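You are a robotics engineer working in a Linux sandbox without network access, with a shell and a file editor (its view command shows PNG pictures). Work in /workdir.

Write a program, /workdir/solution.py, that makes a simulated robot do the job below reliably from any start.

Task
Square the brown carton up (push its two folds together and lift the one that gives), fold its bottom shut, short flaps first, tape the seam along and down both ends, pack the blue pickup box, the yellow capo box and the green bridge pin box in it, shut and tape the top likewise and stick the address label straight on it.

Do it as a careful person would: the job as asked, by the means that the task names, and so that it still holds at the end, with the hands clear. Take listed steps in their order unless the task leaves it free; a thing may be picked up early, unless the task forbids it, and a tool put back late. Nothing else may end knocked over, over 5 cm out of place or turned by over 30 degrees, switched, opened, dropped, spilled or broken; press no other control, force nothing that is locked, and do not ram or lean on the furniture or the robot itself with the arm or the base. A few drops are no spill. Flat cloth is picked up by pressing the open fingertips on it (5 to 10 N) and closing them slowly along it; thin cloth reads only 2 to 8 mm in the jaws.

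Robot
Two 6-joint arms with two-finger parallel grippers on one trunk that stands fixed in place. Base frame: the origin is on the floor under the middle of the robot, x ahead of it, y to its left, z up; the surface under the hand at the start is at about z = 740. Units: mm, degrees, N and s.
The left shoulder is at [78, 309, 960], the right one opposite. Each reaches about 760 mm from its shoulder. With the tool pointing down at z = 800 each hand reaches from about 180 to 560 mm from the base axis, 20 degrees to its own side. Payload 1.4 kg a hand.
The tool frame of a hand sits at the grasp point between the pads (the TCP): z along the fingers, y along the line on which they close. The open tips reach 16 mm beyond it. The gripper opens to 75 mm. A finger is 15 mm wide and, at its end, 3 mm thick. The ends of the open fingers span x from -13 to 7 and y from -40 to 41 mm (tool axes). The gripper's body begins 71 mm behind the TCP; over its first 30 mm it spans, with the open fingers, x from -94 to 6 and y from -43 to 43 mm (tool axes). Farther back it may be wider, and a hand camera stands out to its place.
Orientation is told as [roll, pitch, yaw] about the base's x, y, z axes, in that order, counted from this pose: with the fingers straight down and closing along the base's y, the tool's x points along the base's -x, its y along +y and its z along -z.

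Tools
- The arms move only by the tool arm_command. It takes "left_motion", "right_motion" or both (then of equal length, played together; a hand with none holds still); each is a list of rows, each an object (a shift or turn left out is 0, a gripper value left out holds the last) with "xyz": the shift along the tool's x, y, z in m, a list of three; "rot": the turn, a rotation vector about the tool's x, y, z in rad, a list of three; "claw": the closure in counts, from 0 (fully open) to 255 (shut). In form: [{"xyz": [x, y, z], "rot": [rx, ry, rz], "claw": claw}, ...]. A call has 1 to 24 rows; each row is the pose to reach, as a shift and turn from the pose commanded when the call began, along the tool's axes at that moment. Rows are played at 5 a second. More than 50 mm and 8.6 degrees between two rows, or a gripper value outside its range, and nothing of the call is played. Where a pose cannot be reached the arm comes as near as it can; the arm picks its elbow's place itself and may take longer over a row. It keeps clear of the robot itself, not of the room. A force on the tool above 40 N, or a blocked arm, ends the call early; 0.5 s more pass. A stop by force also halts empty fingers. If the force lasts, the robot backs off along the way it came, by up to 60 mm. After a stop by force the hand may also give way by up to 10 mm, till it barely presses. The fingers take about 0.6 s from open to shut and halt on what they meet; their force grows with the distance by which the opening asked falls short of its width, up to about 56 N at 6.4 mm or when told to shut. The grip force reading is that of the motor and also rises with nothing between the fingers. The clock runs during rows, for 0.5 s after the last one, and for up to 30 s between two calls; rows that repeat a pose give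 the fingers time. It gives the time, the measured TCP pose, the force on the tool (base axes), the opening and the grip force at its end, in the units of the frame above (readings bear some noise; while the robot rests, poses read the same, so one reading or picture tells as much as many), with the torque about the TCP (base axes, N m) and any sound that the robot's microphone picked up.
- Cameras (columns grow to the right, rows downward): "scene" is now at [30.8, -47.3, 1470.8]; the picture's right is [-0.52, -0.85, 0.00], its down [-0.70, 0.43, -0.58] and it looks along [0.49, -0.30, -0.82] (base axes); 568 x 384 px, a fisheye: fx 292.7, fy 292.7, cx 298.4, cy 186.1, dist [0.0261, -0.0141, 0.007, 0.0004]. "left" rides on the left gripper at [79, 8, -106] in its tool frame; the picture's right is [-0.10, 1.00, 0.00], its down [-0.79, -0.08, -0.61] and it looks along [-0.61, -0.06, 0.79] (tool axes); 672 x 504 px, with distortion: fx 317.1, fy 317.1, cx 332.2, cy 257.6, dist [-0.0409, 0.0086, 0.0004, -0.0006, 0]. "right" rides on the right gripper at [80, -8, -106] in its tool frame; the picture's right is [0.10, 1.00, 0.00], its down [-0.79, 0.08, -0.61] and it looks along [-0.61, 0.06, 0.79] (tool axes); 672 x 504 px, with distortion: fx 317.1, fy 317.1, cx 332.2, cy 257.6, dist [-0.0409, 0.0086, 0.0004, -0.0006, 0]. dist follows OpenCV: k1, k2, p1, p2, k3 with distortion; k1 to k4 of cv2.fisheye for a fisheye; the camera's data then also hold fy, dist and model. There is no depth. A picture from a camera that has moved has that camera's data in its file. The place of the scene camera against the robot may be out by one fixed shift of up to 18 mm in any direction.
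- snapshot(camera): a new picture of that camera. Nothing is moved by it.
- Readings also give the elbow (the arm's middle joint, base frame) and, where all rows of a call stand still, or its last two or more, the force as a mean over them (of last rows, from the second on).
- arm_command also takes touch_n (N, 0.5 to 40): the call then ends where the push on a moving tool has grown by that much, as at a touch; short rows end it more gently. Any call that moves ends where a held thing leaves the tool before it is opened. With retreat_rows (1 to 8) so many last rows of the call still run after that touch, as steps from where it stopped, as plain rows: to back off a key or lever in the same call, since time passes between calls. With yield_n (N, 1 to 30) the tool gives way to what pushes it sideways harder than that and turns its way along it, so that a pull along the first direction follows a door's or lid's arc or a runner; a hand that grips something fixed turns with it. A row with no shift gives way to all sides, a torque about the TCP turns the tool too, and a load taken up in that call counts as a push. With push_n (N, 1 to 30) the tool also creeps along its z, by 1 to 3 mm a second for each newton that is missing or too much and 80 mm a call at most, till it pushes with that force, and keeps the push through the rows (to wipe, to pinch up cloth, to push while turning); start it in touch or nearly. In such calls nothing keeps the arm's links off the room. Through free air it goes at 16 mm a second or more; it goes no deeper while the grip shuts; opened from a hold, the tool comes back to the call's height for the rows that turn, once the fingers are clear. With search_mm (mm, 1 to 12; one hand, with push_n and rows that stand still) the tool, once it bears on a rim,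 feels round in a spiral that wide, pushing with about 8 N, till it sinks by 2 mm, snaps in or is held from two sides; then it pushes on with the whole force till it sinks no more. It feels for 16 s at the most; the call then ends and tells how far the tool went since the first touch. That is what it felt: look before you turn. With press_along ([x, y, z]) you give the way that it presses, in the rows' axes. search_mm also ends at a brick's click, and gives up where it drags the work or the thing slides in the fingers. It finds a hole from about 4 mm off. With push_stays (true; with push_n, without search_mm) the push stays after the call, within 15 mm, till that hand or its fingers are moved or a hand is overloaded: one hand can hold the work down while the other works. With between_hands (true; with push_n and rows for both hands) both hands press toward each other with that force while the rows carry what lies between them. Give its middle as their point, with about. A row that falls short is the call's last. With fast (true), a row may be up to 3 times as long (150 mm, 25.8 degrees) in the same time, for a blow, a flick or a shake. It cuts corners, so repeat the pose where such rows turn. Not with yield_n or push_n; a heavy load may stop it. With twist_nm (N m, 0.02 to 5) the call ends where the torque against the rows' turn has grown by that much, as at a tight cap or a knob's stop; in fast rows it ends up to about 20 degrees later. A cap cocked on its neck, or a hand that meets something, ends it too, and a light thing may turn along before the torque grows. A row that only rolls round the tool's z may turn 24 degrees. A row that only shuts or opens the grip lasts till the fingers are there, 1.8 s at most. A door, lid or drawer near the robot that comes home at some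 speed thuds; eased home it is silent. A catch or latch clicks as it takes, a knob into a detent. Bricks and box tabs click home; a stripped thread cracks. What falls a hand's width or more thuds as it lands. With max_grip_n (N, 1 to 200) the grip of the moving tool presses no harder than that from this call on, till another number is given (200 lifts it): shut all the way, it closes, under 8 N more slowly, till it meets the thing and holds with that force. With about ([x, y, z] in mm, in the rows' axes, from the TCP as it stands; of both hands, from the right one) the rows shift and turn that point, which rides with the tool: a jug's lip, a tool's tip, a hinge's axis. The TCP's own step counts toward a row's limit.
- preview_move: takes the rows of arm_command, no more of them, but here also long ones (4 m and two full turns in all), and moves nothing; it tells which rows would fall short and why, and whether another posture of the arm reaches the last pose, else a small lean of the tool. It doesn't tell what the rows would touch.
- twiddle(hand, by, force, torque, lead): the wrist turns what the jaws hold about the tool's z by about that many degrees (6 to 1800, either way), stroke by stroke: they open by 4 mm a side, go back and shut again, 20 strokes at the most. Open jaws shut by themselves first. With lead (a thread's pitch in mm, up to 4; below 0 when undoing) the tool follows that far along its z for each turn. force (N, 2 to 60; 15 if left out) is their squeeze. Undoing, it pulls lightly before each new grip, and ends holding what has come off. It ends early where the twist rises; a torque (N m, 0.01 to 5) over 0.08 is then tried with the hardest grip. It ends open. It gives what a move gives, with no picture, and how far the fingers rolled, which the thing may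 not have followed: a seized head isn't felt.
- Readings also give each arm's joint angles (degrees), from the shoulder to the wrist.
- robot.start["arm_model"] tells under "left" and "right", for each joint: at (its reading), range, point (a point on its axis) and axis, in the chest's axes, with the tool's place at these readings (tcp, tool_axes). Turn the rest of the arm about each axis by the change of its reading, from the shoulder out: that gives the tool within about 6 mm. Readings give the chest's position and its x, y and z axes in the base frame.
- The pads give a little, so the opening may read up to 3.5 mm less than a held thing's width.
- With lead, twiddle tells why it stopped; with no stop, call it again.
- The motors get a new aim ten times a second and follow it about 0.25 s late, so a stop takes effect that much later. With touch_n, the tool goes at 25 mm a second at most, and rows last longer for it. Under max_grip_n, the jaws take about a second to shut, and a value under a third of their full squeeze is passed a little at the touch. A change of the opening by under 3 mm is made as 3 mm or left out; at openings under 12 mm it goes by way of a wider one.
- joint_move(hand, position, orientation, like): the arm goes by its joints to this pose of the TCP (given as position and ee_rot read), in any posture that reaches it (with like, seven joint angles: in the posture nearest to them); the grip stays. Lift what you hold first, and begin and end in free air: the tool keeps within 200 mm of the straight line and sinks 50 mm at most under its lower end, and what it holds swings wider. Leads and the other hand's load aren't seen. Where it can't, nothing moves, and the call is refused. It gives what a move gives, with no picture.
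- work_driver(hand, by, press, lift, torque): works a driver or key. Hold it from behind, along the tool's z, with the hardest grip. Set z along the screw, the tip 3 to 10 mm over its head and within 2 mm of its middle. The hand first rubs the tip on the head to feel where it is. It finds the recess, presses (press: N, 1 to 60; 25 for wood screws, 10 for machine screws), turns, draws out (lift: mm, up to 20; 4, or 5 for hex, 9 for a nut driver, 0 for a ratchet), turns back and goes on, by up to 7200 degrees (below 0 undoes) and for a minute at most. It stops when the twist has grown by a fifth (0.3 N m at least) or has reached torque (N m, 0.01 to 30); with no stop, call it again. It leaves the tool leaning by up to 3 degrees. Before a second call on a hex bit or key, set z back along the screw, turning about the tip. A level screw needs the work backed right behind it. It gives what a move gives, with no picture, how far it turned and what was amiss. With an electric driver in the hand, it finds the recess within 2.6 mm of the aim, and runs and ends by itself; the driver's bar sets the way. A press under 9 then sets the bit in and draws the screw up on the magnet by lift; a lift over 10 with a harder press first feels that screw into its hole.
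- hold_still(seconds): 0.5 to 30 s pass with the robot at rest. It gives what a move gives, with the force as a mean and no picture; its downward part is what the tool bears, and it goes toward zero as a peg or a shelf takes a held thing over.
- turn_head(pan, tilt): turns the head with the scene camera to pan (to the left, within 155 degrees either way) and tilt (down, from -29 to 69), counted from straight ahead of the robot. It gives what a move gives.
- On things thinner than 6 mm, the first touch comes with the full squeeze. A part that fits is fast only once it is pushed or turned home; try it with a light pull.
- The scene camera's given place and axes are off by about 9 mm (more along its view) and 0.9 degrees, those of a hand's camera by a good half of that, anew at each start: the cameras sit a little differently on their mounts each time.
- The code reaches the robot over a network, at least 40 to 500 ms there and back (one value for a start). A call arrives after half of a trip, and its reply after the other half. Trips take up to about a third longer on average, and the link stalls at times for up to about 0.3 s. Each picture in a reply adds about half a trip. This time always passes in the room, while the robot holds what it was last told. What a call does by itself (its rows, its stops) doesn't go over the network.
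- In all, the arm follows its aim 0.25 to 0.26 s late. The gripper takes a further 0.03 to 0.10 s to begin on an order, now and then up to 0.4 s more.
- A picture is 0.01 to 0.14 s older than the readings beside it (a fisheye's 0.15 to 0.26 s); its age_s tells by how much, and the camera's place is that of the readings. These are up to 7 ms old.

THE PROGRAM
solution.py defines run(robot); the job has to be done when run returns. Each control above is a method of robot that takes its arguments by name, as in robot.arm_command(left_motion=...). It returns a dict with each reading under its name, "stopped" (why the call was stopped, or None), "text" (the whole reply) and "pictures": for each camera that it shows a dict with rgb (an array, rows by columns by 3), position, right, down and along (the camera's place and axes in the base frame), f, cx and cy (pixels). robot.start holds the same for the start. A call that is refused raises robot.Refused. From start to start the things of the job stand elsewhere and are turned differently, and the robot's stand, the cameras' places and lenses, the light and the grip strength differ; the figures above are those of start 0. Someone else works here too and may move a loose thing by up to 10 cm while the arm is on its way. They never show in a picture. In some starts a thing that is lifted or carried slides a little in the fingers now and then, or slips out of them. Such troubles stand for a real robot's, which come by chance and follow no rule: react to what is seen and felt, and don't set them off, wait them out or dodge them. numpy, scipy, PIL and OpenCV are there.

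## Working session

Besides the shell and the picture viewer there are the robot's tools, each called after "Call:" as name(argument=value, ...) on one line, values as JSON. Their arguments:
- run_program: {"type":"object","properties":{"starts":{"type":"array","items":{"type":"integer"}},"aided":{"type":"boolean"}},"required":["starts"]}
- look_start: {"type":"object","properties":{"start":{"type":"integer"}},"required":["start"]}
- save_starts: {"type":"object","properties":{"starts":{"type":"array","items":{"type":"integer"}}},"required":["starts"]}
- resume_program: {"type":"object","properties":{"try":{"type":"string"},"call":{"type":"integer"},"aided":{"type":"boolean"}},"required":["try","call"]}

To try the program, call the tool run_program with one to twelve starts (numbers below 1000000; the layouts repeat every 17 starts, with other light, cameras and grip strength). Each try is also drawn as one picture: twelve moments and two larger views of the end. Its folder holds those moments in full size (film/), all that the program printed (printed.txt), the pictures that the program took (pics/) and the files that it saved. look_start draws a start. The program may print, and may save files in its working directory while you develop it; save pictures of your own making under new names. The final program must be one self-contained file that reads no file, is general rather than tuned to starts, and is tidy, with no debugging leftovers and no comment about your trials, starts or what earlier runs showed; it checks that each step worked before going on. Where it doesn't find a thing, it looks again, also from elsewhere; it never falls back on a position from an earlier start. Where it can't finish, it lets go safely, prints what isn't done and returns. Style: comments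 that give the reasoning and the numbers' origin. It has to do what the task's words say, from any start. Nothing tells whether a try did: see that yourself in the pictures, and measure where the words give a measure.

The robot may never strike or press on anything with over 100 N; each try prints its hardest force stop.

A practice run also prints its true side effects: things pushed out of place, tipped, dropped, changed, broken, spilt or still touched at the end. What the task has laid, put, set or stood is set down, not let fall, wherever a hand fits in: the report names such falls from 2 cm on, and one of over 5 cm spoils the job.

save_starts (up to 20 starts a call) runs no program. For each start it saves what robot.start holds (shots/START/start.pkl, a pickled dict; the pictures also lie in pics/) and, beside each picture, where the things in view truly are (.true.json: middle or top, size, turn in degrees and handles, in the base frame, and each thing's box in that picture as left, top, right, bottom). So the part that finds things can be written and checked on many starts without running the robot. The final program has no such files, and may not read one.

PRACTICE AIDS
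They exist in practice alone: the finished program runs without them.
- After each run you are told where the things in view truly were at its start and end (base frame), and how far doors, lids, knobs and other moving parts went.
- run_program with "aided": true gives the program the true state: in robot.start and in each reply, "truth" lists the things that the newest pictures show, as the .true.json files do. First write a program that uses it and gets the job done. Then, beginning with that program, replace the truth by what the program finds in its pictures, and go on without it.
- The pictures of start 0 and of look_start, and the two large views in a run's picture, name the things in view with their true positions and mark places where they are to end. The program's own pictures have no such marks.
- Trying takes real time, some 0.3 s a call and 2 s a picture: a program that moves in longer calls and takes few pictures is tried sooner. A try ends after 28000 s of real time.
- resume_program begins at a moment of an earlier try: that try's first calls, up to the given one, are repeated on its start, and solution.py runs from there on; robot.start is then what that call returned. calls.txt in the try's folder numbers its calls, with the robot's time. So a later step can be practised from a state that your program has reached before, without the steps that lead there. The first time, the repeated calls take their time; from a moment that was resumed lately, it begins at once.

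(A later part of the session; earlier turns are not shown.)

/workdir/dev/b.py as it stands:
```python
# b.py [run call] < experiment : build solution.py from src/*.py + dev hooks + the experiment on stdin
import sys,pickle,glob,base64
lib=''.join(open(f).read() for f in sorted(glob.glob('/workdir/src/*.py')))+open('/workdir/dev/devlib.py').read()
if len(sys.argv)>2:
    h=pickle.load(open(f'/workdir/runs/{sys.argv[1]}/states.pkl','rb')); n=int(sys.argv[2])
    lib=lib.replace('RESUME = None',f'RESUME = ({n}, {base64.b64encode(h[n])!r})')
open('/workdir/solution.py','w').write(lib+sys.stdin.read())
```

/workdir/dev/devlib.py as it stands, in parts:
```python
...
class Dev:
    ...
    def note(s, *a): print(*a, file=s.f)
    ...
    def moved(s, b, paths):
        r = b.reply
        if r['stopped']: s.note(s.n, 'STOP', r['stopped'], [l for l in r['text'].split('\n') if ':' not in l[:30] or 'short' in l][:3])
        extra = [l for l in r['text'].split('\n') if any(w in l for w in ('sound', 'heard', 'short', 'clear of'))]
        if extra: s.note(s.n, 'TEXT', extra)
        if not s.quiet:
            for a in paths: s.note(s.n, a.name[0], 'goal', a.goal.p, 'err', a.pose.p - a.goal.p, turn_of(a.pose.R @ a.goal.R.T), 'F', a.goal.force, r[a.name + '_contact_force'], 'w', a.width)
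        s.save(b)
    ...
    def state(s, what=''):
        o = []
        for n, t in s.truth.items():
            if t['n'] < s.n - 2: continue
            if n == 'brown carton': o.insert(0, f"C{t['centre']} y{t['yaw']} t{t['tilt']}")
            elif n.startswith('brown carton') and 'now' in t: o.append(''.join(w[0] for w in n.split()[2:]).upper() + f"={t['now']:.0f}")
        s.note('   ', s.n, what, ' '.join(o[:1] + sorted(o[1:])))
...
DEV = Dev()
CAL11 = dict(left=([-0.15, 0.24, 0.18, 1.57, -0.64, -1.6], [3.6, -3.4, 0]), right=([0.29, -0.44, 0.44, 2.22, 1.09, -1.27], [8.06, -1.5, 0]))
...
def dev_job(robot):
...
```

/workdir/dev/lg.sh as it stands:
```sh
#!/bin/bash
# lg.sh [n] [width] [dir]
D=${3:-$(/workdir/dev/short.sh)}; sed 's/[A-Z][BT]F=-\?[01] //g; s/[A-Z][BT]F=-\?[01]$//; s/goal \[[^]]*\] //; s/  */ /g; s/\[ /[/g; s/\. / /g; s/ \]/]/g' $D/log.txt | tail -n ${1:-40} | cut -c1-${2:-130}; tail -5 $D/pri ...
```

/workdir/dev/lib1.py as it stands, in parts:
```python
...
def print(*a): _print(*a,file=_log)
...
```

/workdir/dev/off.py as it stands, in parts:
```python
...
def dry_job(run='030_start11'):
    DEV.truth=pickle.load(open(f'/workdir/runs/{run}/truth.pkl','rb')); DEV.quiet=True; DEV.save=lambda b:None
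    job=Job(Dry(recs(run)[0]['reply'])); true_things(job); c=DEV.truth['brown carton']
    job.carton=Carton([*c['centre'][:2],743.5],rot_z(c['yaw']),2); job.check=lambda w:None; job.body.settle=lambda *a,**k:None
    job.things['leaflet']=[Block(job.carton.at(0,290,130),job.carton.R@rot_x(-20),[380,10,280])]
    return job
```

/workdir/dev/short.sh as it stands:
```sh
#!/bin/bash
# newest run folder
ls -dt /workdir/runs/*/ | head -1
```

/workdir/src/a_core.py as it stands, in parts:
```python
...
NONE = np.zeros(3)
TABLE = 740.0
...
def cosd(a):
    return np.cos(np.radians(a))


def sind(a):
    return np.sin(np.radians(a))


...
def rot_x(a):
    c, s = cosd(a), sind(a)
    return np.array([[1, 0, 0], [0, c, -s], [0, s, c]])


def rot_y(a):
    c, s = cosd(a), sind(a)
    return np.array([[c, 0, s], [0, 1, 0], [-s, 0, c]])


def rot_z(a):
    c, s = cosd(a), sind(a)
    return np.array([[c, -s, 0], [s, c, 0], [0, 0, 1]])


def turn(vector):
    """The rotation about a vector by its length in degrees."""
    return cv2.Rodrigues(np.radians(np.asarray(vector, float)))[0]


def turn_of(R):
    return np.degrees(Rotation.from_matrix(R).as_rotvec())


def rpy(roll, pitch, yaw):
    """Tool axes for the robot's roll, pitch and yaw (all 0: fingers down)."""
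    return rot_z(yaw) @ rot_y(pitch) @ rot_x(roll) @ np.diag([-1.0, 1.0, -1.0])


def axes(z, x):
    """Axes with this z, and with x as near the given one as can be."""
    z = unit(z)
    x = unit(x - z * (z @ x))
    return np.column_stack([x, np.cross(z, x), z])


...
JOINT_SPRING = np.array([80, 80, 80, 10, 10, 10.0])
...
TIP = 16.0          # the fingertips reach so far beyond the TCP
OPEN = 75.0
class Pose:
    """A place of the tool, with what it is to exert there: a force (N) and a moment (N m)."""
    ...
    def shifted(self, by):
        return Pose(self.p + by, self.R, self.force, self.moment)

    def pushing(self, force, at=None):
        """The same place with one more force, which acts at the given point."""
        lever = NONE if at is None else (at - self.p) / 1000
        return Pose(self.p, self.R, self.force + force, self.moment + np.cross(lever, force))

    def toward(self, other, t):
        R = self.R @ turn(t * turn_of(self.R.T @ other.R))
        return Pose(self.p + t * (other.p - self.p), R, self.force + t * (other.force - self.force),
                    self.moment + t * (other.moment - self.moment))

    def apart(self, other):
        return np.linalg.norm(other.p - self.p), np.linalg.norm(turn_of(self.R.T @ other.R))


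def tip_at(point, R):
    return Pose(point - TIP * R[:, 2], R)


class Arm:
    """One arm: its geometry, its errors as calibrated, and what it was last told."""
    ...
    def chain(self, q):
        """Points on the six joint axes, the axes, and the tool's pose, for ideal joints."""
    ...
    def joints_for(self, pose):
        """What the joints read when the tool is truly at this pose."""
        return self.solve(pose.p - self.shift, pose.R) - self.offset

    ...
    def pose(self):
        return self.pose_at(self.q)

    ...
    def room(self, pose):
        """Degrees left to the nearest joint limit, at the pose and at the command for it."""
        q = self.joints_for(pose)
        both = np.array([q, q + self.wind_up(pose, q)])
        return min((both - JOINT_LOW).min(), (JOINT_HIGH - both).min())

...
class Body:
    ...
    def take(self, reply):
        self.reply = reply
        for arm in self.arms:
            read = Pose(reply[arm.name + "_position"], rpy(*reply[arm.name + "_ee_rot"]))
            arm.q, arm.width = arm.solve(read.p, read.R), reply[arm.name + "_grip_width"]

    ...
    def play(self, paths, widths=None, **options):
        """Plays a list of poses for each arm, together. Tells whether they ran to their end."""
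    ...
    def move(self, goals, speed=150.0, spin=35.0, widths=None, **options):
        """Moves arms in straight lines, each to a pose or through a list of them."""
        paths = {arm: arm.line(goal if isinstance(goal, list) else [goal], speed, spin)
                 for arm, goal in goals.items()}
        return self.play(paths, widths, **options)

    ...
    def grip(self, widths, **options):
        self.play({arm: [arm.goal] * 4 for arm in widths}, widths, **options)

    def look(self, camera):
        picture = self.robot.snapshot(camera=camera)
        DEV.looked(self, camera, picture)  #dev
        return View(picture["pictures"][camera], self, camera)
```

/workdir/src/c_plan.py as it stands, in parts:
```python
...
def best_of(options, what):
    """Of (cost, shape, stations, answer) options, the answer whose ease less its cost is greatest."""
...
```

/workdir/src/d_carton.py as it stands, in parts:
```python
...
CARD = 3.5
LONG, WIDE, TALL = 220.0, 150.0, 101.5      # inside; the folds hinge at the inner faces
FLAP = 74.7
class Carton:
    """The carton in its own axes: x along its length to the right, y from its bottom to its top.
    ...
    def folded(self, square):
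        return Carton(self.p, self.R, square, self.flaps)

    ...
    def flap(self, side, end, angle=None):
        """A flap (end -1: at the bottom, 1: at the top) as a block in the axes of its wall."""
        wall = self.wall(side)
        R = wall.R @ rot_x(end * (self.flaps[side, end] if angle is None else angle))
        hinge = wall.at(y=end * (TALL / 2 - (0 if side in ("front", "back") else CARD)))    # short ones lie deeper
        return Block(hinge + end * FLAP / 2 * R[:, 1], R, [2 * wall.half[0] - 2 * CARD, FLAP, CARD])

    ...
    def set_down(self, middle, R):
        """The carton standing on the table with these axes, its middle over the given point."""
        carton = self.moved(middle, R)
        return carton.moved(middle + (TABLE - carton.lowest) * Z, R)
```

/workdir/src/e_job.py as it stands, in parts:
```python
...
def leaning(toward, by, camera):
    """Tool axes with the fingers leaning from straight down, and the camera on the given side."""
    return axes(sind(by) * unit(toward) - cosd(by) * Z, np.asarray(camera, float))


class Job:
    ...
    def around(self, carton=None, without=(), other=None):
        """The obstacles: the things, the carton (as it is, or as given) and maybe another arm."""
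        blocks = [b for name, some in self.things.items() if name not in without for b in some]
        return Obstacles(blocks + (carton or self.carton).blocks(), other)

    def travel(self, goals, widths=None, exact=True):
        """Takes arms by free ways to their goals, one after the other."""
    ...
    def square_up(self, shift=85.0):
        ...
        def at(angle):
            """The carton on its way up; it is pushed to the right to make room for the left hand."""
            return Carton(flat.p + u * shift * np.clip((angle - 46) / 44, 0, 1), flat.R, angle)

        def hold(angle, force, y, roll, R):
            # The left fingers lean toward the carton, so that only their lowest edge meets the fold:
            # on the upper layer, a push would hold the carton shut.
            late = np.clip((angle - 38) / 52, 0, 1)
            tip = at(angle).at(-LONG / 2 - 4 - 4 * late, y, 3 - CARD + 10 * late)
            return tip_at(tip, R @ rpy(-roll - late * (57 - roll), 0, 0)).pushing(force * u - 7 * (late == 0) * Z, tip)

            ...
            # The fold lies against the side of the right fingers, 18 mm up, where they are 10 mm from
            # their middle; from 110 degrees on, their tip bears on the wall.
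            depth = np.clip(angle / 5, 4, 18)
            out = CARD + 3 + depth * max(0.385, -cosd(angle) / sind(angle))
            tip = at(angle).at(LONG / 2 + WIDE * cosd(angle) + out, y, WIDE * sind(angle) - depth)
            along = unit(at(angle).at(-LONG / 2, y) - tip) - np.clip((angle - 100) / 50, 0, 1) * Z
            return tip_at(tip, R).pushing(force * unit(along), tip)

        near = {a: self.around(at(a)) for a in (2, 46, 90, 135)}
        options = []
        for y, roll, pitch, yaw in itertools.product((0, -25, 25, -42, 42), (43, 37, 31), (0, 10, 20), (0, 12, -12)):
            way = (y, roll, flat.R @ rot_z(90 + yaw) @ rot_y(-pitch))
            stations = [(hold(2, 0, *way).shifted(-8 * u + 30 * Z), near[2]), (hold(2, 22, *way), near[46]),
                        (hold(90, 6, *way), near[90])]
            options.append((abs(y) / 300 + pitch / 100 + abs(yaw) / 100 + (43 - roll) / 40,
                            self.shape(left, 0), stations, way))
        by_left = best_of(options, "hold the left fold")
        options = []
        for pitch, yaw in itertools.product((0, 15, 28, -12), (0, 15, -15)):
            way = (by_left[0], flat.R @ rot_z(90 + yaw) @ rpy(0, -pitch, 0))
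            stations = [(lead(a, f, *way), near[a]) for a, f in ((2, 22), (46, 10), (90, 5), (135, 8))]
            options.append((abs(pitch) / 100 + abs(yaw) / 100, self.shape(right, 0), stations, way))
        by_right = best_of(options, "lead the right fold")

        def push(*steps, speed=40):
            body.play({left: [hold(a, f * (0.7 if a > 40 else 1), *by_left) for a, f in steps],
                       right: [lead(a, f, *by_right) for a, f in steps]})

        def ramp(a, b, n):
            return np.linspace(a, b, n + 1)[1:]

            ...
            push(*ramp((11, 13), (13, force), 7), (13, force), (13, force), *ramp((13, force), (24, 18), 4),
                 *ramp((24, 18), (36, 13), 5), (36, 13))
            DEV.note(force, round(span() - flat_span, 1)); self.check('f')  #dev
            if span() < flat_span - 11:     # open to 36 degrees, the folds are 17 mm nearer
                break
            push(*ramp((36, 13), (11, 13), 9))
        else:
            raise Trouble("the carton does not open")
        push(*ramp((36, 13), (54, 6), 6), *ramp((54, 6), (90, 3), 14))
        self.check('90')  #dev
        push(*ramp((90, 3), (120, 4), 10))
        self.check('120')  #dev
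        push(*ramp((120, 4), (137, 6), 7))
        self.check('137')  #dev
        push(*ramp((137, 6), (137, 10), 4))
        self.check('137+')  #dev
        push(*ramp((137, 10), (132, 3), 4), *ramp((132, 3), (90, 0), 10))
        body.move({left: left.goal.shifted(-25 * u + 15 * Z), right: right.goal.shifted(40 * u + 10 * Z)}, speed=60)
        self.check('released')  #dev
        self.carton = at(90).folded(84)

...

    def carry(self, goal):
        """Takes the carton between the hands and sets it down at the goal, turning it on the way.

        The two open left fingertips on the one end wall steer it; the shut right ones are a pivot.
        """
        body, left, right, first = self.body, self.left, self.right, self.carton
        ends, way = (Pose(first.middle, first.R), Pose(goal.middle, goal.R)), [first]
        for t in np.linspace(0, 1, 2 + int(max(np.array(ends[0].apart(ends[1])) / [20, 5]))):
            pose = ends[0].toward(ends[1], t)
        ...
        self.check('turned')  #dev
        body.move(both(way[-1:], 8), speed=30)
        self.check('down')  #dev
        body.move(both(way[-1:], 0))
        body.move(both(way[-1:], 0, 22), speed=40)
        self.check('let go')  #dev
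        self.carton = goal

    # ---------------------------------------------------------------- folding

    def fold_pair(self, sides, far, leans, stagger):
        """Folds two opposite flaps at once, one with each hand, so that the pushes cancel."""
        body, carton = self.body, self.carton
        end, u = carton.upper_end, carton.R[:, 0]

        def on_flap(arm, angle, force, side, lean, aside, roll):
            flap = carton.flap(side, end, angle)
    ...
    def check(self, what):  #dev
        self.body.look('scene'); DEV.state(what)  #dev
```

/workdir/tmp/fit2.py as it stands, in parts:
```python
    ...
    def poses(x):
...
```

View /workdir/tmp/m.png

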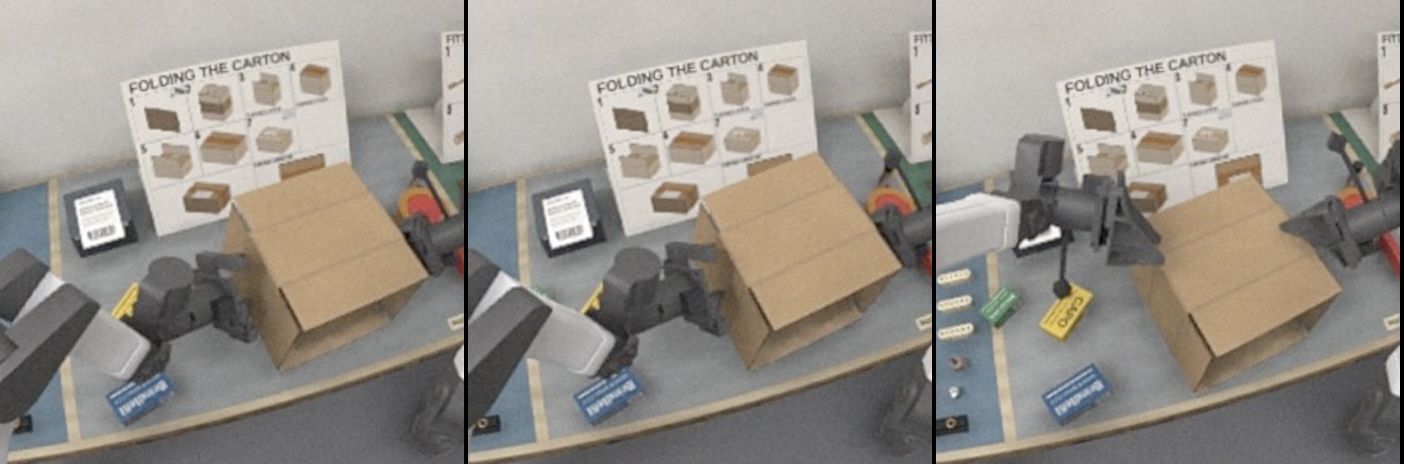

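```bash
cd /workdir
cat > tmp/stab.py <<'E'
from off import *
def K(arm,pose,tip,F):
    # compliance at the tip incl. geometric term, by finite differences
    q=arm.joints_for(pose); loc=pose.R.T@(tip-pose.p)
    def pt(q): t=arm.chain(q)[2]; return t.p+t.R@loc
    def J(q): return np.array([(pt(q+np.eye(6)[i]*.01)-pt(q-np.eye(6)[i]*.01))/np.radians(.02) for i in range(6)]).T
    J0=J(q); H=np.array([(J(q+np.eye(6)[i]*.1)-J(q-np.eye(6)[i]*.1)).T@F/np.radians(.2) for i in range(6)])
    return np.linalg.inv(J0@np.linalg.inv(np.diag(JOINT_SPRING*1000)+H)@J0.T)
def margin(Ks,u,F,L=227):
    B=np.linalg.svd(u[None])[2][1:].T   # dofs: left lateral(2), right lateral(2), common axial
    A=[np.hstack([B,np.zeros((3,2)),u[:,None]]),np.hstack([np.zeros((3,2)),B,u[:,None]])]
    M=sum(a.T@k@a for a,k in zip(A,Ks)); D=A[0]-A[1]; M=M-F/L*D.T@D
    return np.linalg.eigvalsh(M)[0]
def side(arm,c,u,phi,beta,s):
    n=-arm.side*u; d=sind(phi)*np.cross(Z,u)-cosd(phi)*Z
    R=axes(cosd(beta)*n+sind(beta)*d,s*np.cross(u,d)); tip=c-n*116
    return tip_at(tip,R),tip,n
L,R_=Arm('left'),Arm('right')
if __name__=='__main__':
  c=np.array([390,-240,818.]); u=rot_z(-86)@X
  for F in (4,8):
    for beta in (58,45,30):
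        o=[]
        for phi in (70,45,20,0,-20):
            Ks=[]
            for a in (L,R_):
                p,t,n=side(a,c,u,phi,beta,-1); Ks.append(K(a,p,t,F*n) if a.room(p)>-20 else None)
            o.append('%.3f'%margin(Ks,u,F) if all(k is not None for k in Ks) else '  -  ')
        print(F,beta,*o)
  print('reach: best (room, phi0, beta, sign) left | right, for a -90 turn')
  for x,y,yaw in((320,-220,-73),(300,-280,-92),(390,-240,-86),(390,-190,-86),(370,-110,-88),(350,-190,-80),(450,-200,-87),(530,-250,-90),(500,-240,-113)):
    u=rot_z(yaw)@X; o=[]
    for a in (L,R_):
        best=[]
        for phi0,beta,s in itertools.product((20,35,50,65,80,95),(58,45,32),(1,-1)):
            r=min(a.room((lambda p,t,n:p.pushing(5*n,t))(*side(a,np.array([x,y,z]),u,phi0-t,beta,s))) for t,z in((0,818),(0,845),(30,905),(60,905),(90,890),(90,865)))
            best.append((round(r),phi0,beta,s))
        o.append(sorted(best)[::-1][:2])
    print(x,y,yaw,o[0],'|',o[1])
E
dev/py tmp/stab.py
```

```text
4 58 0.076 0.073 0.082 0.098 0.117
4 45 0.065 0.068 0.079 0.096 0.118
4 30 0.065 0.070 0.081 0.096   -  
8 58 0.044 0.041 0.049 0.064 0.079
8 45 0.032 0.036 0.048 0.065 0.080
8 30 0.034 0.037 0.049 0.063   -  
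reach: best (room, phi0, beta, sign) left | right, for a -90 turn
320 -220 -73 [(39, 50, 58, -1), (35, 65, 58, -1)] | [(-3, 80, 58, -1), (-13, 80, 45, 1)]
300 -280 -92 [(31, 50, 45, -1), (28, 50, 32, -1)] | [(1, 80, 58, -1), (-7, 65, 58, -1)]
390 -240 -86 [(29, 50, 45, -1), (26, 50, 32, -1)] | [(-6, 80, 58, -1), (-15, 80, 45, -1)]
390 -190 -86 [(26, 50, 45, -1), (24, 50, 32, -1)] | [(-2, 80, 58, -1), (-6, 80, 45, -1)]
370 -110 -88 [(21, 50, 32, -1), (18, 50, 45, -1)] | [(6, 80, 32, -1), (-2, 65, 58, -1)]
350 -190 -80 [(33, 65, 58, -1), (31, 50, 45, -1)] | [(1, 80, 58, -1), (-6, 80, 45, -1)]
450 -200 -87 [(22, 50, 32, -1), (21, 65, 32, -1)] | [(-15, 80, 58, -1), (-22, 80, 32, 1)]
530 -250 -90 [(-30, 95, 32, -1), (-35, 95, 45, -1)] | [(-33, 80, 32, 1), (-34, 95, 58, -1)]
500 -240 -113 [(-50, 95, 32, -1), (-52, 95, 45, -1)] | [(2, 80, 32, -1), (-8, 80, 45, -1)]
```

```bash
cd /workdir; cat >> dev/devlib.py <<'E'
def true_carton(job, like):
    """the carton as the truth has it (hinge pivots give the axes)"""
    job.body.look('scene'); T = DEV.truth; c = T['brown carton']
    fresh = {k[13:]: t for k, t in T.items() if k.startswith('brown carton ') and t['n'] >= DEV.n - 1}
    a = next((t['now'] if k != 'back wall' else 180 - t['now'] for k, t in fresh.items() if k.endswith('wall')), like.square)
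    flaps = {**like.flaps, **{(k.split()[0], 1 if 'top' in k else -1): t['now'] for k, t in fresh.items() if k.endswith('flap')}}
    def model(x): return Carton(x[:3], turn(x[3:]) @ like.R, a, flaps)
    def res(x):
        m = model(x); r = [m.wall('front').p - c['centre']] if c['n'] >= DEV.n - 1 else []
        for k, t in fresh.items():
            if k.endswith('wall'): r.append(m.wall(k.split()[0]).p - t['centre'])
            elif k.endswith('flap'): r.append(m.flap(k.split()[0], 1 if 'top' in k else -1).p - t['centre'])
        return np.r_[np.ravel(r), x[3:] * 1e-3]
    s = least_squares(res, np.r_[like.p, 0, 0, 0]); m = model(s.x); m.miss = abs(s.fun).max(); return m
def say(what, m):
    DEV.note('   ', DEV.n, what, 'mid', m.middle, 'u', (m.R[:, 0] * 100).round(), 'v', (m.R[:, 1] * 100).round(), 'sq', round(m.square), 'low', round(m.lowest - TABLE, 1),
             ' '.join(f"{k[0][0].upper()}{'BT'[k[1] > 0]}{v:.0f}" for k, v in m.flaps.items() if abs(v) > 1.5), '' if m.miss < 3 else f'miss {m.miss:.0f}')
E
python dev/b.py 037_start11 22 <<'E'
def run(robot):
    job=dev_job(robot); DEV.quiet=True; body=job.body; left,right=body.arms
    c=job.carton=true_carton(job,Carton([385,-229,743.5],rot_z(-84),85)); say('start',c)
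    for kind,F in (('two20',8),('two20',13),('side',4),('side',8),('two-40',5)):
        u=c.R[:,0]
        def steer(c,force,gap):
            wall=c.wall('left'); touch=wall.at(z=-CARD/2-gap)
            if kind=='side':
                d=sind(50)*np.cross(Z,u)-cosd(50)*Z; R=axes(cosd(48)*u+sind(48)*d,-np.cross(u,d)); P=tip_at(touch-2*u,R)
            else:
                line,tilt=(45,20) if kind=='two20' else (225,-40)
                R = wall.R @ rot_z(line) @ rot_y(tilt); P=Pose(touch - R @ [-7.5 * np.sign(tilt), 0, TIP], R)
            return P.pushing(force*u,touch)
        def pivot(c,force,gap):
            R = leaning(-rot_z(-20) @ u, 48, -np.cross(u, Z)) @ rot_z(-45); touch=c.wall('right').at(z=-CARD/2-3-gap)
            return tip_at(touch,R).pushing(-force*u,touch)
        def both(c,f,g,dz=0): return {left:steer(c,f,g).shifted(dz*Z),right:pivot(c,f,g).shifted(dz*Z)}
        if left.room(steer(c,F,0))<0: DEV.note(kind,'unreachable'); continue
        job.travel(both(c,0,22),{left:0 if kind=='side' else OPEN,right:0})
        def show(w):
            say(w,true_carton(job,c)); DEV.note('        ',*[x for a in body.arms for x in (a.name[0],(a.pose.p-a.goal.p)@c.R,np.array(body.reply[a.name+'_contact_force'])@c.R)])
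        DEV.note(kind,F)
        body.move(both(c,0,-8),speed=25); show('closed')
        g=-((left.pose.p-steer(c,0,0).p)@u-(right.pose.p-pivot(c,0,0).p)@u)/2
        body.move(both(c,F,g)); show(f'squeezed gap {g:.1f}')
        body.move(both(c,F,g,35),speed=40); show('lifted')
        body.take(body.robot.hold_still(seconds=4)); show('later')
        body.move(both(c,F,g,0),speed=40); body.move(both(c,0,g)); body.move(both(c,0,22),speed=40)
        c=job.carton=true_carton(job,c)
E
```

```text
(no output)
```

Call:
resume_program(try="runs/037_start11", call=22, aided=true)

```text
start 11: the program crashed; ended at 110 s after 39 calls; force stops 2, the hardest at 40 N; side effects: order carton left is still touched; picture: runs/038_start11/film.png
truly, at the start (base frame, mm): brown carton middle [386.0, -157.0, 742.0], turned -86.0 degrees; blue pickup box middle [261.0, 81.0, 758.0], turned 111.0 degrees; brown carton inside top [342.0, -160.0, 818.0], turned -86.0 degrees; yellow capo box middle [411.0, 72.0, 754.0], turned 136.0 degrees; green bridge pin box middle [453.0, 190.0, 753.0], turned 128.0 degrees; address label middle [584.0, 97.0, 815.0], turned -85.0 degrees; knurled brass nut middle [256.0, 400.0, 756.0], turned -90.0 degrees; chrome dome knob middle [310.0, 410.0, 749.0], turned -90.0 degrees; knurled brass nut middle [256.0, 350.0, 756.0], turned -90.0 degrees; new potentiometer middle [363.0, 417.0, 758.0], turned -90.0 degrees; chrome dome knob middle [310.0, 350.0, 749.0], turned -90.0 degrees; nut rail middle [256.0, 350.0, 747.0], turned -90.0 degrees; brown carton left bottom flap middle [299.0, -128.0, 748.0], turned to 0.0 degrees (shut 90.0, open 0.0); brown carton front bottom flap middle [298.0, -163.0, 742.0],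 turned to 0.0 degrees (shut 90.0, open 0.0); new potentiometer middle [363.0, 349.0, 758.0], turned -90.0 degrees; knurled brass nut middle [256.0, 300.0, 756.0], turned -90.0 degrees
truly, at the end (base frame, mm): brown carton middle [346.0, -75.0, 742.0], turned -84.0 degrees; blue pickup box middle [261.0, 82.0, 758.0], turned 110.0 degrees; brown carton inside top [302.0, -79.0, 818.0], turned -84.0 degrees; yellow capo box middle [410.0, 92.0, 754.0], turned 145.0 degrees; green bridge pin box middle [453.0, 190.0, 753.0], turned 128.0 degrees; address label middle [584.0, 97.0, 815.0], turned -85.0 degrees; brown carton left wall middle [341.0, -25.0, 789.0], turned to 35.3 degrees (shut 90.0, open 0.0); brown carton right wall middle [363.0, -246.0, 786.0], turned to 35.3 degrees (shut 90.0, open 0.0); brown carton left bottom flap middle [256.0, -34.0, 789.0], turned to 0.0 degrees (shut 90.0, open 0.0); brown carton left top flap middle [425.0, -17.0, 788.0], turned to 0.8 degrees (shut 90.0, open 0.0); brown carton right top flap middle [448.0, -237.0, 785.0], turned to -0.1 degrees (shut 90.0, open 0.0); brown carton right bottom flap middle [279.0, -254.0, 786.0], turned to 0.6 degrees (shut 90.0, open 0.0); brown carton front bottom flap middle [258.0, -84.0, 742.0], turned to 0.6 degrees (shut 90.0, open 0.0); brown carton front top flap middle [434.0, -66.0, 742.0], turned to 0.3 degrees (shut 90.0, open 0.0); brown carton back wall middle [358.0, -196.0, 832.0], turned to 144.7 degrees (shut 90.0, open 0.0); brown carton back top flap middle [447.0, -187.0, 833.0], turned to -0.8 degrees (shut 90.0, open 0.0)
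truly, parts that move: brown carton left bottom flap turns from 90 (shut) to 0 (open) degrees: 0 at the start, 0 to 0 on the way, 0 at the end; brown carton front bottom flap turns from 90 (shut) to 0 (open) degrees: 0 at the start, 0 to 0.8 on the way, 0.6 at the end; brown carton back bottom flap turns from 90 (shut) to 0 (open) degrees: 0 at the start, 0 to 0 on the way, 0 at the end; brown carton left top flap turns from 90 (shut) to 0 (open) degrees: 0 at the start, 0 to 7.2 on the way, 0.8 at the end; brown carton left wall turns from 90 (shut) to 0 (open) degrees: 2 at the start, 2 to 135 on the way, 35.3 at the end; brown carton front top flap turns from 90 (shut) to 0 (open) degrees: 0 at the start, 0 to 0.5 on the way, 0.3 at the end; brown carton back wall turns from 90 (shut) to 0 (open) degrees: 178 at the start, 45 to 178 on the way, 144.7 at the end; brown carton back top flap turns from 90 (shut) to 0 (open) degrees: 0 at the start, -3.7 to 0 on the way, -0.8 at the end
Traceback (most recent call last):
  File "solution.py", line 1077, in run
    job.travel(both(c,0,22),{left:0 if kind=='side' else OPEN,right:0})
    ~~~~~~~~~~^^^^^^^^^^^^^^^^^^^^^^^^^^^^^^^^^^^^^^^^^^^^^^^^^^^^^^^^^
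  File "solution.py", line 770, in travel
    raise Trouble(f"the {arm.name} arm met something on its way")
<run_path>.Trouble: the right arm met something on its way
```

```bash
cd /workdir; dev/lg.sh 80 150 | grep -v "^route\|^choose"
```

```text
 23 start mid [385.4 -235.2 818.5] u [10 -99 -0.] v [99 10 0.] sq 85 low 0.1 
two20 8
 31 closed mid [386.7 -234 818.6] u [11 -99 0.] v [99 11 0.] sq 85 low 0.2 
 l [-4.3 3.3 -1.3] [-3.1 -0.5 1.3] r [7.6 0.8 -3.3] [2.8 0.6 -1.6]
 33 squeezed gap -2.0 mid [386.4 -233.6 819.9] u [11 -99 1.] v [99 11 0.] sq 84 low 0.3 
 l [2.9 -0.6 5.1] [-5 1.1 -0.7] r [-0.1 -0.2 -0.8] [6.4 -0.3 -0.3]
 35 lifted mid [374.6 -231.5 837.1] u [16 -97 19.] v [99 17 -0.] sq 67 low -0.1 
 l [7 -5.4 6.7] [-4 0.3 -0.7] r [-5.7 -4.8 0.5] [5.4 0.1 -1.9]
 37 later mid [374.2 -231.4 837.2] u [17 -97 19.] v [99 17 0.] sq 66 low 0.1 
 l [7.3 -6.6 6.8] [-3.8 0.2 -1.2] r [-5.9 -4.6 0.6] [4.7 0.6 0.7]
two20 13
 49 closed mid [380.5 -236.7 812.9] u [16 -99 1.] v [99 16 0.] sq 66 low 0.0 
 l [-3.5 2.6 4.4] [-3.1 -0.5 1.3] r [6.8 1.5 -2.4] [4 1 -2.9]
50 STOP stopped in row 6 (left hand): the arm was blocked; the commanded pose is now the measured one ["left joints allow a turn about the tool's z of
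 51 squeezed gap -2.2 mid [380.7 -236.3 812] u [16 -99 -0.] v [99 16 0.] sq 66 low -0.1 
 l [0 0 0.] [0.2 0.2 1] r [0 0 0.] [0.4 0.2 0.2]
 53 lifted mid [360.9 -232 850.1] u [26 -89 38.] v [96 28 -1.] sq 36 low 0.2 
 l [44 -24 41.5] [-2.5 -1.9 -0.5] r [-31.5 -11.3 11.7] [2.7 0.5 0.5]
 55 later mid [359.1 -230.2 849.3] u [24 -89 39.] v [96 26 -0.] sq 34 low 0.3 
 l [52.3 -21.8 54.6] [0 -0.5 -1.4] r [-34.9 -14.8 11.9] [1.1 1.3 -1.6]
61 STOP stopped in row 4 (right hand): the force on the tool passed its limit at 40 N (the readings are from after the stop); the commanded pose is no
    job.travel(both(c,0,22),{left:0 if kind=='side' else OPEN,right:0})
    ~~~~~~~~~~^^^^^^^^^^^^^^^^^^^^^^^^^^^^^^^^^^^^^^^^^^^^^^^^^^^^^^^^^
  File "solution.py", line 770, in travel
    raise Trouble(f"the {arm.name} arm met something on its way")
<run_path>.Trouble: the right arm met something on its way
```

```bash
cd /workdir
cat > tmp/x_pivot.py <<'E'
def run(robot):
    job=dev_job(robot); DEV.quiet=True; body=job.body; left,right=body.arms
    c=job.carton=true_carton(job,Carton([385,-229,743.5],rot_z(-84),85)); say('start',c)
    u=c.R[:,0]; F=10
    spot={a:c.wall(a.name).at(y=-38,z=-CARD/2-2) for a in body.arms}
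    R={a:rot_z(-84+90)@rpy(a.side*33,-12,0) for a in body.arms}
    def both(f,g,d=NONE): return {a:tip_at(spot[a]+a.side*g*u+d,R[a]).pushing(-a.side*f*u+Z*f/15,spot[a]+d) for a in body.arms}
    job.travel(both(0,22),{left:0,right:0})
    def show(w):
        m=true_carton(job,job.carton); job.carton=m; say(w,m); DEV.note('        ',*[x for a in body.arms for x in (a.name[0],(a.pose.p-a.goal.p)@c.R,np.array(body.reply[a.name+'_contact_force'])@c.R)]); return m
    def closing(): return ((left.pose.p-left.goal.p)-(right.pose.p-right.goal.p))@u/2
    g=-8; body.move(both(0,g),speed=25); g-=closing(); show('closed')
    for k in range(3):
        body.move(both(F,g)); e=closing(); DEV.note('gap',round(g,1),'closing',round(e,1)); g-=e
    show('squeezed')
    for h in (20,40,60,80,100,120,135):
        body.move(both(F,g,h*Z),speed=30); m=show(h)
        if m.square<60: return
    for d in (-6,6,-6,6):
        body.move(both(F,g,(135+3*d)*Z),speed=30); r=body.robot.hold_still(seconds=1); body.take(r); DEV.note('Fz',d,r['left_contact_force'][2],r['right_contact_force'][2])
    body.move(both(F,g,100*Z),speed=30); show(100)
    body.move(both(F,g,84*Z),speed=20); show(84)
    body.move(both(0,g,84*Z)); body.move(both(0,22,84*Z),speed=30); show('free')
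E
python dev/b.py 037_start11 22 < tmp/x_pivot.py
```

```text
(no output)
```

Call:
resume_program(try="runs/037_start11", call=22, aided=true)

```text
start 11: the program ran to its end; ended at 69 s after 19 calls; force stops 0; side effects: order carton right is still touched; order carton back is still touched; order carton left is still touched; order carton right bottom is still touched; picture: runs/039_start11/film.png
truly, at the start (base frame, mm): brown carton middle [386.0, -157.0, 742.0], turned -86.0 degrees; blue pickup box middle [261.0, 81.0, 758.0], turned 111.0 degrees; brown carton inside top [342.0, -160.0, 818.0], turned -86.0 degrees; yellow capo box middle [411.0, 72.0, 754.0], turned 136.0 degrees; green bridge pin box middle [453.0, 190.0, 753.0], turned 128.0 degrees; address label middle [584.0, 97.0, 815.0], turned -85.0 degrees; knurled brass nut middle [256.0, 400.0, 756.0], turned -90.0 degrees; chrome dome knob middle [310.0, 410.0, 749.0], turned -90.0 degrees; knurled brass nut middle [256.0, 350.0, 756.0], turned -90.0 degrees; new potentiometer middle [363.0, 417.0, 758.0], turned -90.0 degrees; chrome dome knob middle [310.0, 350.0, 749.0], turned -90.0 degrees; nut rail middle [256.0, 350.0, 747.0], turned -90.0 degrees; brown carton left bottom flap middle [299.0, -128.0, 748.0], turned to 0.0 degrees (shut 90.0, open 0.0); brown carton front bottom flap middle [298.0, -163.0, 742.0], turned to 0.0 degrees (shut 90.0, open 0.0); new potentiometer middle [363.0, 349.0, 758.0], turned -90.0 degrees; knurled brass nut middle [256.0, 300.0, 756.0], turned -90.0 degrees
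truly, at the end (base frame, mm): brown carton middle [371.0, -185.0, 769.0], turned -82.0 degrees; blue pickup box middle [261.0, 81.0, 758.0], turned 111.0 degrees; yellow capo box middle [411.0, 72.0, 754.0], turned 136.0 degrees; green bridge pin box middle [453.0, 190.0, 753.0], turned 128.0 degrees; address label middle [584.0, 97.0, 815.0], turned -85.0 degrees; brown carton right wall middle [390.0, -319.0, 867.0], turned to 54.5 degrees (shut 90.0, open 0.0); brown carton right bottom flap middle [306.0, -330.0, 867.0], turned to 0.0 degrees (shut 90.0, open 0.0); brown carton left wall middle [361.0, -104.0, 814.0], turned to 54.5 degrees (shut 90.0, open 0.0); brown carton left bottom flap middle [276.0, -115.0, 815.0], turned to 0.0 degrees (shut 90.0, open 0.0); brown carton back wall middle [379.0, -238.0, 912.0], turned to 125.5 degrees (shut 90.0, open 0.0); brown carton back bottom flap middle [291.0, -250.0, 913.0], turned to 0.0 degrees (shut 90.0, open 0.0); brown carton right top flap middle [474.0, -307.0, 866.0], turned to -0.0 degrees (shut 90.0, open 0.0); brown carton left top flap middle [445.0, -93.0, 814.0], turned to 1.2 degrees (shut 90.0, open 0.0); brown carton front bottom flap middle [283.0, -197.0, 770.0], turned to 0.7 degrees (shut 90.0, open 0.0); brown carton back top flap middle [467.0, -226.0, 912.0], turned to -1.1 degrees (shut 90.0, open 0.0); red tape gun middle [420.0, -524.0, 769.0], turned 2.0 degrees
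truly, parts that move: brown carton left bottom flap turns from 90 (shut) to 0 (open) degrees: 0 at the start, 0 to 0 on the way, 0 at the end; brown carton front bottom flap turns from 90 (shut) to 0 (open) degrees: 0 at the start, 0 to 0.7 on the way, 0.7 at the end; brown carton left wall turns from 90 (shut) to 0 (open) degrees: 85.2 at the start, 54.5 to 85.2 on the way, 54.5 at the end; brown carton left top flap turns from 90 (shut) to 0 (open) degrees: 1.2 at the start, 1.2 to 1.2 on the way, 1.2 at the end; brown carton right wall turns from 90 (shut) to 0 (open) degrees: 85.3 at the start, 54.5 to 85.3 on the way, 54.5 at the end; brown carton right top flap turns from 90 (shut) to 0 (open) degrees: -0 at the start, -0 to -0 on the way, -0 at the end; brown carton right bottom flap turns from 90 (shut) to 0 (open) degrees: -0 at the start, -0 to -0 on the way, 0 at the end; brown carton back wall turns from 90 (shut) to 0 (open) degrees: 94.8 at the start, 94.8 to 125.5 on the way, 125.5 at the end
```

```bash
cd /workdir; dev/lg.sh 80 150 | grep -v "^route\|^choose"
```

```text
 23 start mid [385.4 -235.2 818.5] u [10 -99 -0.] v [99 10 0.] sq 85 low 0.1 
 31 closed mid [386.2 -233.7 818.4] u [10 -99 -0.] v [99 10 -0.] sq 85 low 0.0 
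 l [-3.6 -0.5 2.9] [-4 -2.2 0.3] r [6.2 0.6 -0.1] [3 0.7 0.3]
gap -3.1 closing 2.8
gap -5.8 closing 0.2
gap -6.1 closing 0.1
 35 squeezed mid [384.8 -233.1 819] u [13 -99 2.] v [99 13 -1.] sq 76 low 0.3 
 l [1.4 -3.7 4.8] [-12.5 -1.7 -0.5] r [1.3 0.3 1.8] [10.5 0.8 0.6]
36 STOP stopped in row 4 (left hand): the arm was blocked; the commanded pose is now the measured one ["left joints allow a turn about the tool's z of
 37 20 mid [380.4 -230.4 816.5] u [15 -99 0.] v [99 15 0.] sq 76 low 0.2 
 l [0 0 0.] [-0.1 -0.8 1.2] r [0 0 0.] [0.6 0.4 0.4]
 39 40 mid [381.6 -224.5 827.5] u [15 -98 11.] v [99 15 0.] sq 67 low 0.1 
 l [6.7 0.2 7.9] [-10.9 -1.7 -0.1] r [-0.8 3.5 5.1] [12.8 0.3 0]
 41 60 mid [375.1 -211.5 840.5] u [13 -96 24.] v [99 13 -1.] sq 54 low 0.2 
 l [10.5 1.4 11.3] [-9.2 -1.2 -1.9] r [-14.1 -3.7 10.9] [10.9 0.7 0.3]
```

```bash
cd /workdir
python - <<'E'
s=open('src/e_job.py').read()
a=s.index("    def carry(self, goal):"); b=s.index("    # ---------------------------------------------------------------- folding")
s=s[:a]+'''    def way_to(self, goal):
        """The carton's places on its way to a goal: lifted, turned just clear of the table, set down."""
        first = self.carton
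        ends, way = (Pose(first.middle, first.R), Pose(goal.middle, goal.R)), [first]
        for t in np.linspace(0, 1, 2 + int(max(np.array(ends[0].apart(ends[1])) / [20, 4]))):
            pose = ends[0].toward(ends[1], t)
            carton = first.folded(first.square + t * (goal.square - first.square)).moved(pose.p, pose.R)
            way.append(carton.moved(pose.p + (TABLE + 22 - carton.lowest) * Z, pose.R))
        return way + [goal]

    def carry(self, goal):
        """Takes the carton by the two short flaps that are to end on top, and turns it onto the goal."""
        body, end, way = self.body, goal.upper_end, self.way_to(goal)
        near = [(carton, self.around(carton)) for carton in way[:2] + way[2:-2][2::5] + way[-2:]]

        def grasp(arm, carton, back, slant, along, depth):
            flap = carton.flap(arm.name, end)
            inward, below = -end * flap.R[:, 1], flap.R[:, 0] * np.sign(-self.carton.flap(arm.name, end).R[2, 0])
            R = axes(cosd(slant) * inward + sind(slant) * below, below)
            return Pose(flap.p + along * below + (depth - FLAP / 2) * inward - back * R[:, 2], R)

        chosen = {}
        for arm in body.arms:
            shape = self.shape(arm, 24)
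            chosen[arm] = best_of([(abs(how[1]) / 150 + (20 - how[2]) / 60, shape,
                                    [(grasp(arm, carton, 0, *how), around) for carton, around in near] +
                                    [(grasp(arm, carton, how[2] + 30, *how), around) for carton, around in (near[0], near[-1])], how)
                                   for how in itertools.product((10, 20, 30, 40, 50, 60), (0, 18, 36), (20, 12, 5))], "hold the flaps")

        def both(cartons, back=0):
            return {arm: [grasp(arm, c, back and how[2] + 30, *how) for c in cartons] for arm, how in chosen.items()}

        self.travel({arm: poses[0] for arm, poses in both(way[:1], True).items()}, dict.fromkeys(chosen, 28))
        body.move(both(way[:1]), speed=50)
        self.check('in')  #dev
        body.grip(dict.fromkeys(chosen, 0))
        self.check('gripped')  #dev
        body.move(both(way[1:2]), speed=50)
        self.check('lifted')  #dev
        body.play(both(way[1:-1]))
        self.check('turned')  #dev
        for d in (1,-1,1,-1):  #dev
            body.move({a: a.goal.shifted(d*25*Z) for a in chosen}, speed=40); r=body.robot.hold_still(seconds=1); body.take(r)  #dev
            DEV.note('Fz',d,r['left_contact_force'][2],r['right_contact_force'][2],[(a.pose.p-a.goal.p) for a in chosen])  #dev
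        body.move(both(way[-1:]), speed=30)
        self.check('down')  #dev
        body.grip(dict.fromkeys(chosen, 24))
        body.move(both(way[-1:], True), speed=60)
        self.check('let go')  #dev
        self.carton = goal

'''+s[b:]
s=s.replace("self.body.look('scene'); DEV.state(what)  #dev","self.seen = true_carton(self, getattr(self, 'seen', self.carton)); say(what, self.seen)  #dev")
s=s.replace("return Carton(flat.p + u * shift * np.clip((angle - 46) / 44, 0, 1), flat.R, angle)","return Carton(flat.p + u * shift * np.clip((angle - 88) / 4, 0, 1), flat.R, angle)")
s=s.replace("late = np.clip((angle - 38) / 52, 0, 1)\n            tip = at(angle).at(-LONG / 2 - 4 - 4 * late, y, 3 - CARD + 10 * late)","late, raised = np.clip((angle - 88) / 4, 0, 1), np.clip((angle - 65) / 20, 0, 1)\n            tip = at(angle).at(-LONG / 2 - 4 - 2 * raised, y, 3 - CARD + 18 * raised)")
s=s.replace("force * u - 7 * (late == 0) * Z","force * u - np.clip((60 - angle) / 3, 0, 7) * Z")
s=s.replace("near = {a: self.around(at(a)) for a in (2, 46, 90, 135)}","near = {a: self.around(at(a)) for a in (2, 46, 88, 92, 135)}")
s=s.replace("(hold(2, 22, *way), near[46]),\n                        (hold(90, 6, *way), near[90])]","(hold(2, 30, *way), near[88]),\n                        (hold(92, 6, *way), near[92])]")
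s=s.replace("((2, 22), (46, 10), (90, 5), (135, 8))","((2, 30), (46, 10), (88, 5), (92, 5), (135, 8))")
s=s.replace("*ramp((54, 6), (90, 3), 14))","*ramp((54, 6), (88, 3), 12), *ramp((88, 3), (92, 3), 9))").replace("ramp((90, 3), (120, 4), 10)","ramp((92, 3), (120, 4), 10)")
s=s.replace("push(*ramp((137, 10), (132, 3), 4), *ramp((132, 3), (90, 0), 10))","push(*ramp((137, 10), (132, 3), 4), *ramp((132, 3), (92, 0), 10))").replace("self.carton = at(90).folded(84)","self.carton = at(92).folded(85)")
open('src/e_job.py','w').write(s)
E
cat > tmp/dbg1.py <<'E'
from off import *
for s in (11,0,1,2,5,10):
  print('---',s); t=time.time()
  try:
    job=dry_job(f'030_start{s}'); job.body.robot.hold_still=lambda seconds:job.body.reply; DEV.note=lambda *a: a[0]=='choose' and print(*a)
    c=job.carton; c=job.carton=Carton(c.at(85),c.R,85)
    job.carry(c.folded(90).set_down(c.middle-40*c.R[:,0],c.R@rot_x(-90)))
  except Trouble as e: print(e)
E
dev/py tmp/dbg1.py
```

```text
--- 11
choose hold the flaps -14.89 -15.13 [10, 36, 20] station 9/10 room -45 q [218. 163. 220. 133. 223. 163.] gap -93.0 block 0 [600.   0. 540.] ball 5
no way to hold the flaps
--- 0
choose hold the flaps -12.24 -12.36 [20, 18, 20] station 8/10 room -36 q [209. 154. 211. 124. 214. 154.] gap -77.0 block 0 [600.   0. 540.] ball 5
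no way to hold the flaps
--- 1
choose hold the flaps -16.08 -16.32 [10, 36, 20] station 9/10 room -52 q [225. 170. 227. 140. 230. 170.] gap -100.1 block 0 [600.   0. 540.] ball 5
no way to hold the flaps
--- 2
choose hold the flaps -14.04 -14.28 [10, 36, 20] station 9/10 room -42 q [215. 160. 217. 130. 220. 160.] gap -87.8 block 0 [600.   0. 540.] ball 5
no way to hold the flaps
--- 5
choose hold the flaps -10.06 -10.55 [30, 36, 5] station 9/10 room -30 q [203. 148. 205. 118. 208. 148.] gap -63.9 block 0 [600.   0. 540.] ball 5
no way to hold the flaps
--- 10
choose hold the flaps -16.41 -16.41 [30, 0, 20] station 5/10 room -69 q [242. 187. 244. 157. 247. 187.] gap -102.0 block 0 [600.   0. 540.] ball 5
no way to hold the flaps
```

```bash
cd /workdir; python - <<'E'
s=open('src/e_job.py').read()
a=s.index("    def way_to(self, goal):"); b=s.index("    # ---------------------------------------------------------------- folding")
s=s[:a]+'''    def stand_up(self, goal):
        """Takes the lying carton by the right short flap of its near end, and rolls it onto the goal.

        The flap's crease would not bear the carton, so its far edge stays on the table all the way.
        """
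        body, arm, end, first = self.body, self.right, goal.upper_end, self.carton
        ends = Pose(first.middle, first.R), Pose(goal.middle, goal.R)
        way = [first.set_down(pose.p, pose.R) for pose in (ends[0].toward(ends[1], t) for t in np.linspace(0, 1, 24))]
        near = [(carton, self.around(carton)) for carton in way[:-3:4] + way[-1:]]
        down = np.sign(-first.flap("right", end).R[2, 0])

        def grasp(carton, back, slant, along, depth):
            flap = carton.flap("right", end)
            inward, below = -end * flap.R[:, 1], down * flap.R[:, 0]
            R = axes(cosd(slant) * inward + sind(slant) * below, below)
            return Pose(flap.p + along * below + (depth - FLAP / 2 - back * (depth + 26)) * inward, R)

        shape = self.shape(arm, 24)
        how = best_of([(abs(how[1]) / 150 + (20 - how[2]) / 60, shape,
                        [(grasp(carton, 0, *how), around) for carton, around in near] +
                        [(grasp(carton, 1, *how), around) for carton, around in (near[0], near[-1])], how)
                       for how in itertools.product((10, 20, 30, 40, 50, 60), (0, 18, 36), (20, 12, 5))], "hold a flap")
        self.travel({arm: grasp(first, 1, *how)}, {arm: 30})
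        body.move({arm: grasp(first, 0, *how)}, speed=50)
        self.check('in')  #dev
        body.grip({arm: 0})
        self.check('gripped')  #dev
        DEV.note('width', arm.width)  #dev
        for k in range(0, 24, 6):
            body.play({arm: [grasp(carton, 0, *how).pushing(Z) for carton in way[k:k + 6]]})
            self.check('turn'); say('   plan', way[k + 5]); DEV.note('       ', arm.pose.p - arm.goal.p, turn_of(arm.pose.R @ arm.goal.R.T), body.reply['right_contact_force'], body.reply['right_wrist_torque'])  #dev
        body.move({arm: grasp(goal, 0, *how)})
        body.grip({arm: 24})
        body.move({arm: grasp(goal, 1, *how)}, speed=60)
        self.check('let go')  #dev
        self.carton = goal

'''+s[b:]
open('src/e_job.py','w').write(s)
E
cat > tmp/dbg1.py <<'E'
from off import *
job=dry_job(); job.things={}; job.travel=lambda *a:1/0
for x0,x1,y,yaw in ((300,300,-240,-90),(340,340,-240,-90),(385,385,-240,-85),(385,340,-200,-85),(420,360,-200,-85),(450,380,-200,-85),(530,380,-200,-85),(450,420,-200,-85),(385,360,-110,-85),(385,360,-300,-85),(385,360,-240,-70),(500,380,-240,-113)):
    DEV.note=lambda *a: a[0]=='choose' and print(x0,x1,y,yaw,*a[2:])
    c=job.carton=Carton([x0,y,743.5],rot_z(yaw),85)
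    try: job.stand_up(c.set_down(np.array([x1,y,0.]),rot_z(max(yaw,-90))@rot_x(-90)))
    except (Trouble,ZeroDivisionError) as e: pass
E
dev/py tmp/dbg1.py
```

```text
300 300 -240 -90 -3.42 -3.42 [60, 0, 20] station 8/9 room -41 q [ -9.  51.  60. 129.  94.  -2.] gap -8.3 block 11 [ 376.5 -246.5  953.6] ball [-64.2  38.4 -44.8   0. ]
340 340 -240 -90 -3.13 -3.13 [40, 0, 20] station 8/9 room -38 q [ -9.  50.  44. 126.  92.  -3.] gap 6.4 block 11 [ 416.5 -246.5  953.6] ball [-64.2  12.  -44.8   0. ]
385 385 -240 -85 -2.81 -2.81 [20, 0, 20] station 8/9 room -34 q [ -7.  54.  24. 122.  92.  -6.] gap 16.1 block 9 [ 394.6 -351.3  950.1] ball [-8. 12. 16.  0.]
385 340 -200 -85 -2.4 -2.4 [30, 0, 20] station 8/9 room -29 q [ -2.  43.  50. 117.  91.  -1.] gap 16.1 block 9 [ 349.6 -311.3  950.1] ball [ -8. -12.  16.   0.]
420 360 -200 -85 -2.45 -2.57 [30, 18, 20] station 8/9 room -29 q [ -2.  44.  49. 117.  91.  -1.] gap 16.1 block 9 [ 369.6 -311.3  950.1] ball [-8. 12. 16.  0.]
450 380 -200 -85 -2.51 -2.51 [20, 0, 20] station 7/9 room -29 q [ -25.   44.  185. -117.   61.   -6.] gap -18.7 block 1 [ 20.   0. 875.] ball 1
530 380 -200 -85 -1.9 -2.02 [20, 18, 20] station 0/9 room 6 q [-11.  35. 158. -82.  73.  -1.] gap -15.0 block 0 [600.   0. 540.] ball [  84.    0. -116.   24.]
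450 420 -200 -85 -7.57 -7.81 [20, 36, 20] station 7/9 room -53 q [ -23.   74.  180. -141.   62.   -6.] gap -49.0 block 1 [ 20.   0. 875.] ball 1
385 360 -110 -85 -3.34 -3.34 [30, 0, 20] station 8/9 room -40 q [ 10.  57.  25. 128.  85.   9.] gap 16.1 block 9 [ 369.6 -221.3  950.1] ball [ -8. -12.  16.   0.]
385 360 -300 -85 -1.9 -2.02 [20, 18, 20] station 0/9 room 3 q [-57.  26. 172. -69.  32. -30.] gap -15.0 block 0 [600.   0. 540.] ball [  84.    0. -116.   24.]
385 360 -240 -70 -1.94 -2.06 [20, 18, 20] station 8/9 room -23 q [ -3.  42.  45. 111.  96. -17.] gap 16.1 block 9 [ 398.1 -345.1  950.1] ball [-8. 12. 16.  0.]
500 380 -240 -113 -2.19 -2.19 [20, 0, 20] station 8/9 room -26 q [ -8.  45.  40. 114.  91.  -3.] gap 16.1 block 9 [ 379.8 -351.7  950.1] ball [ -8. -12.  16.   0.]
```

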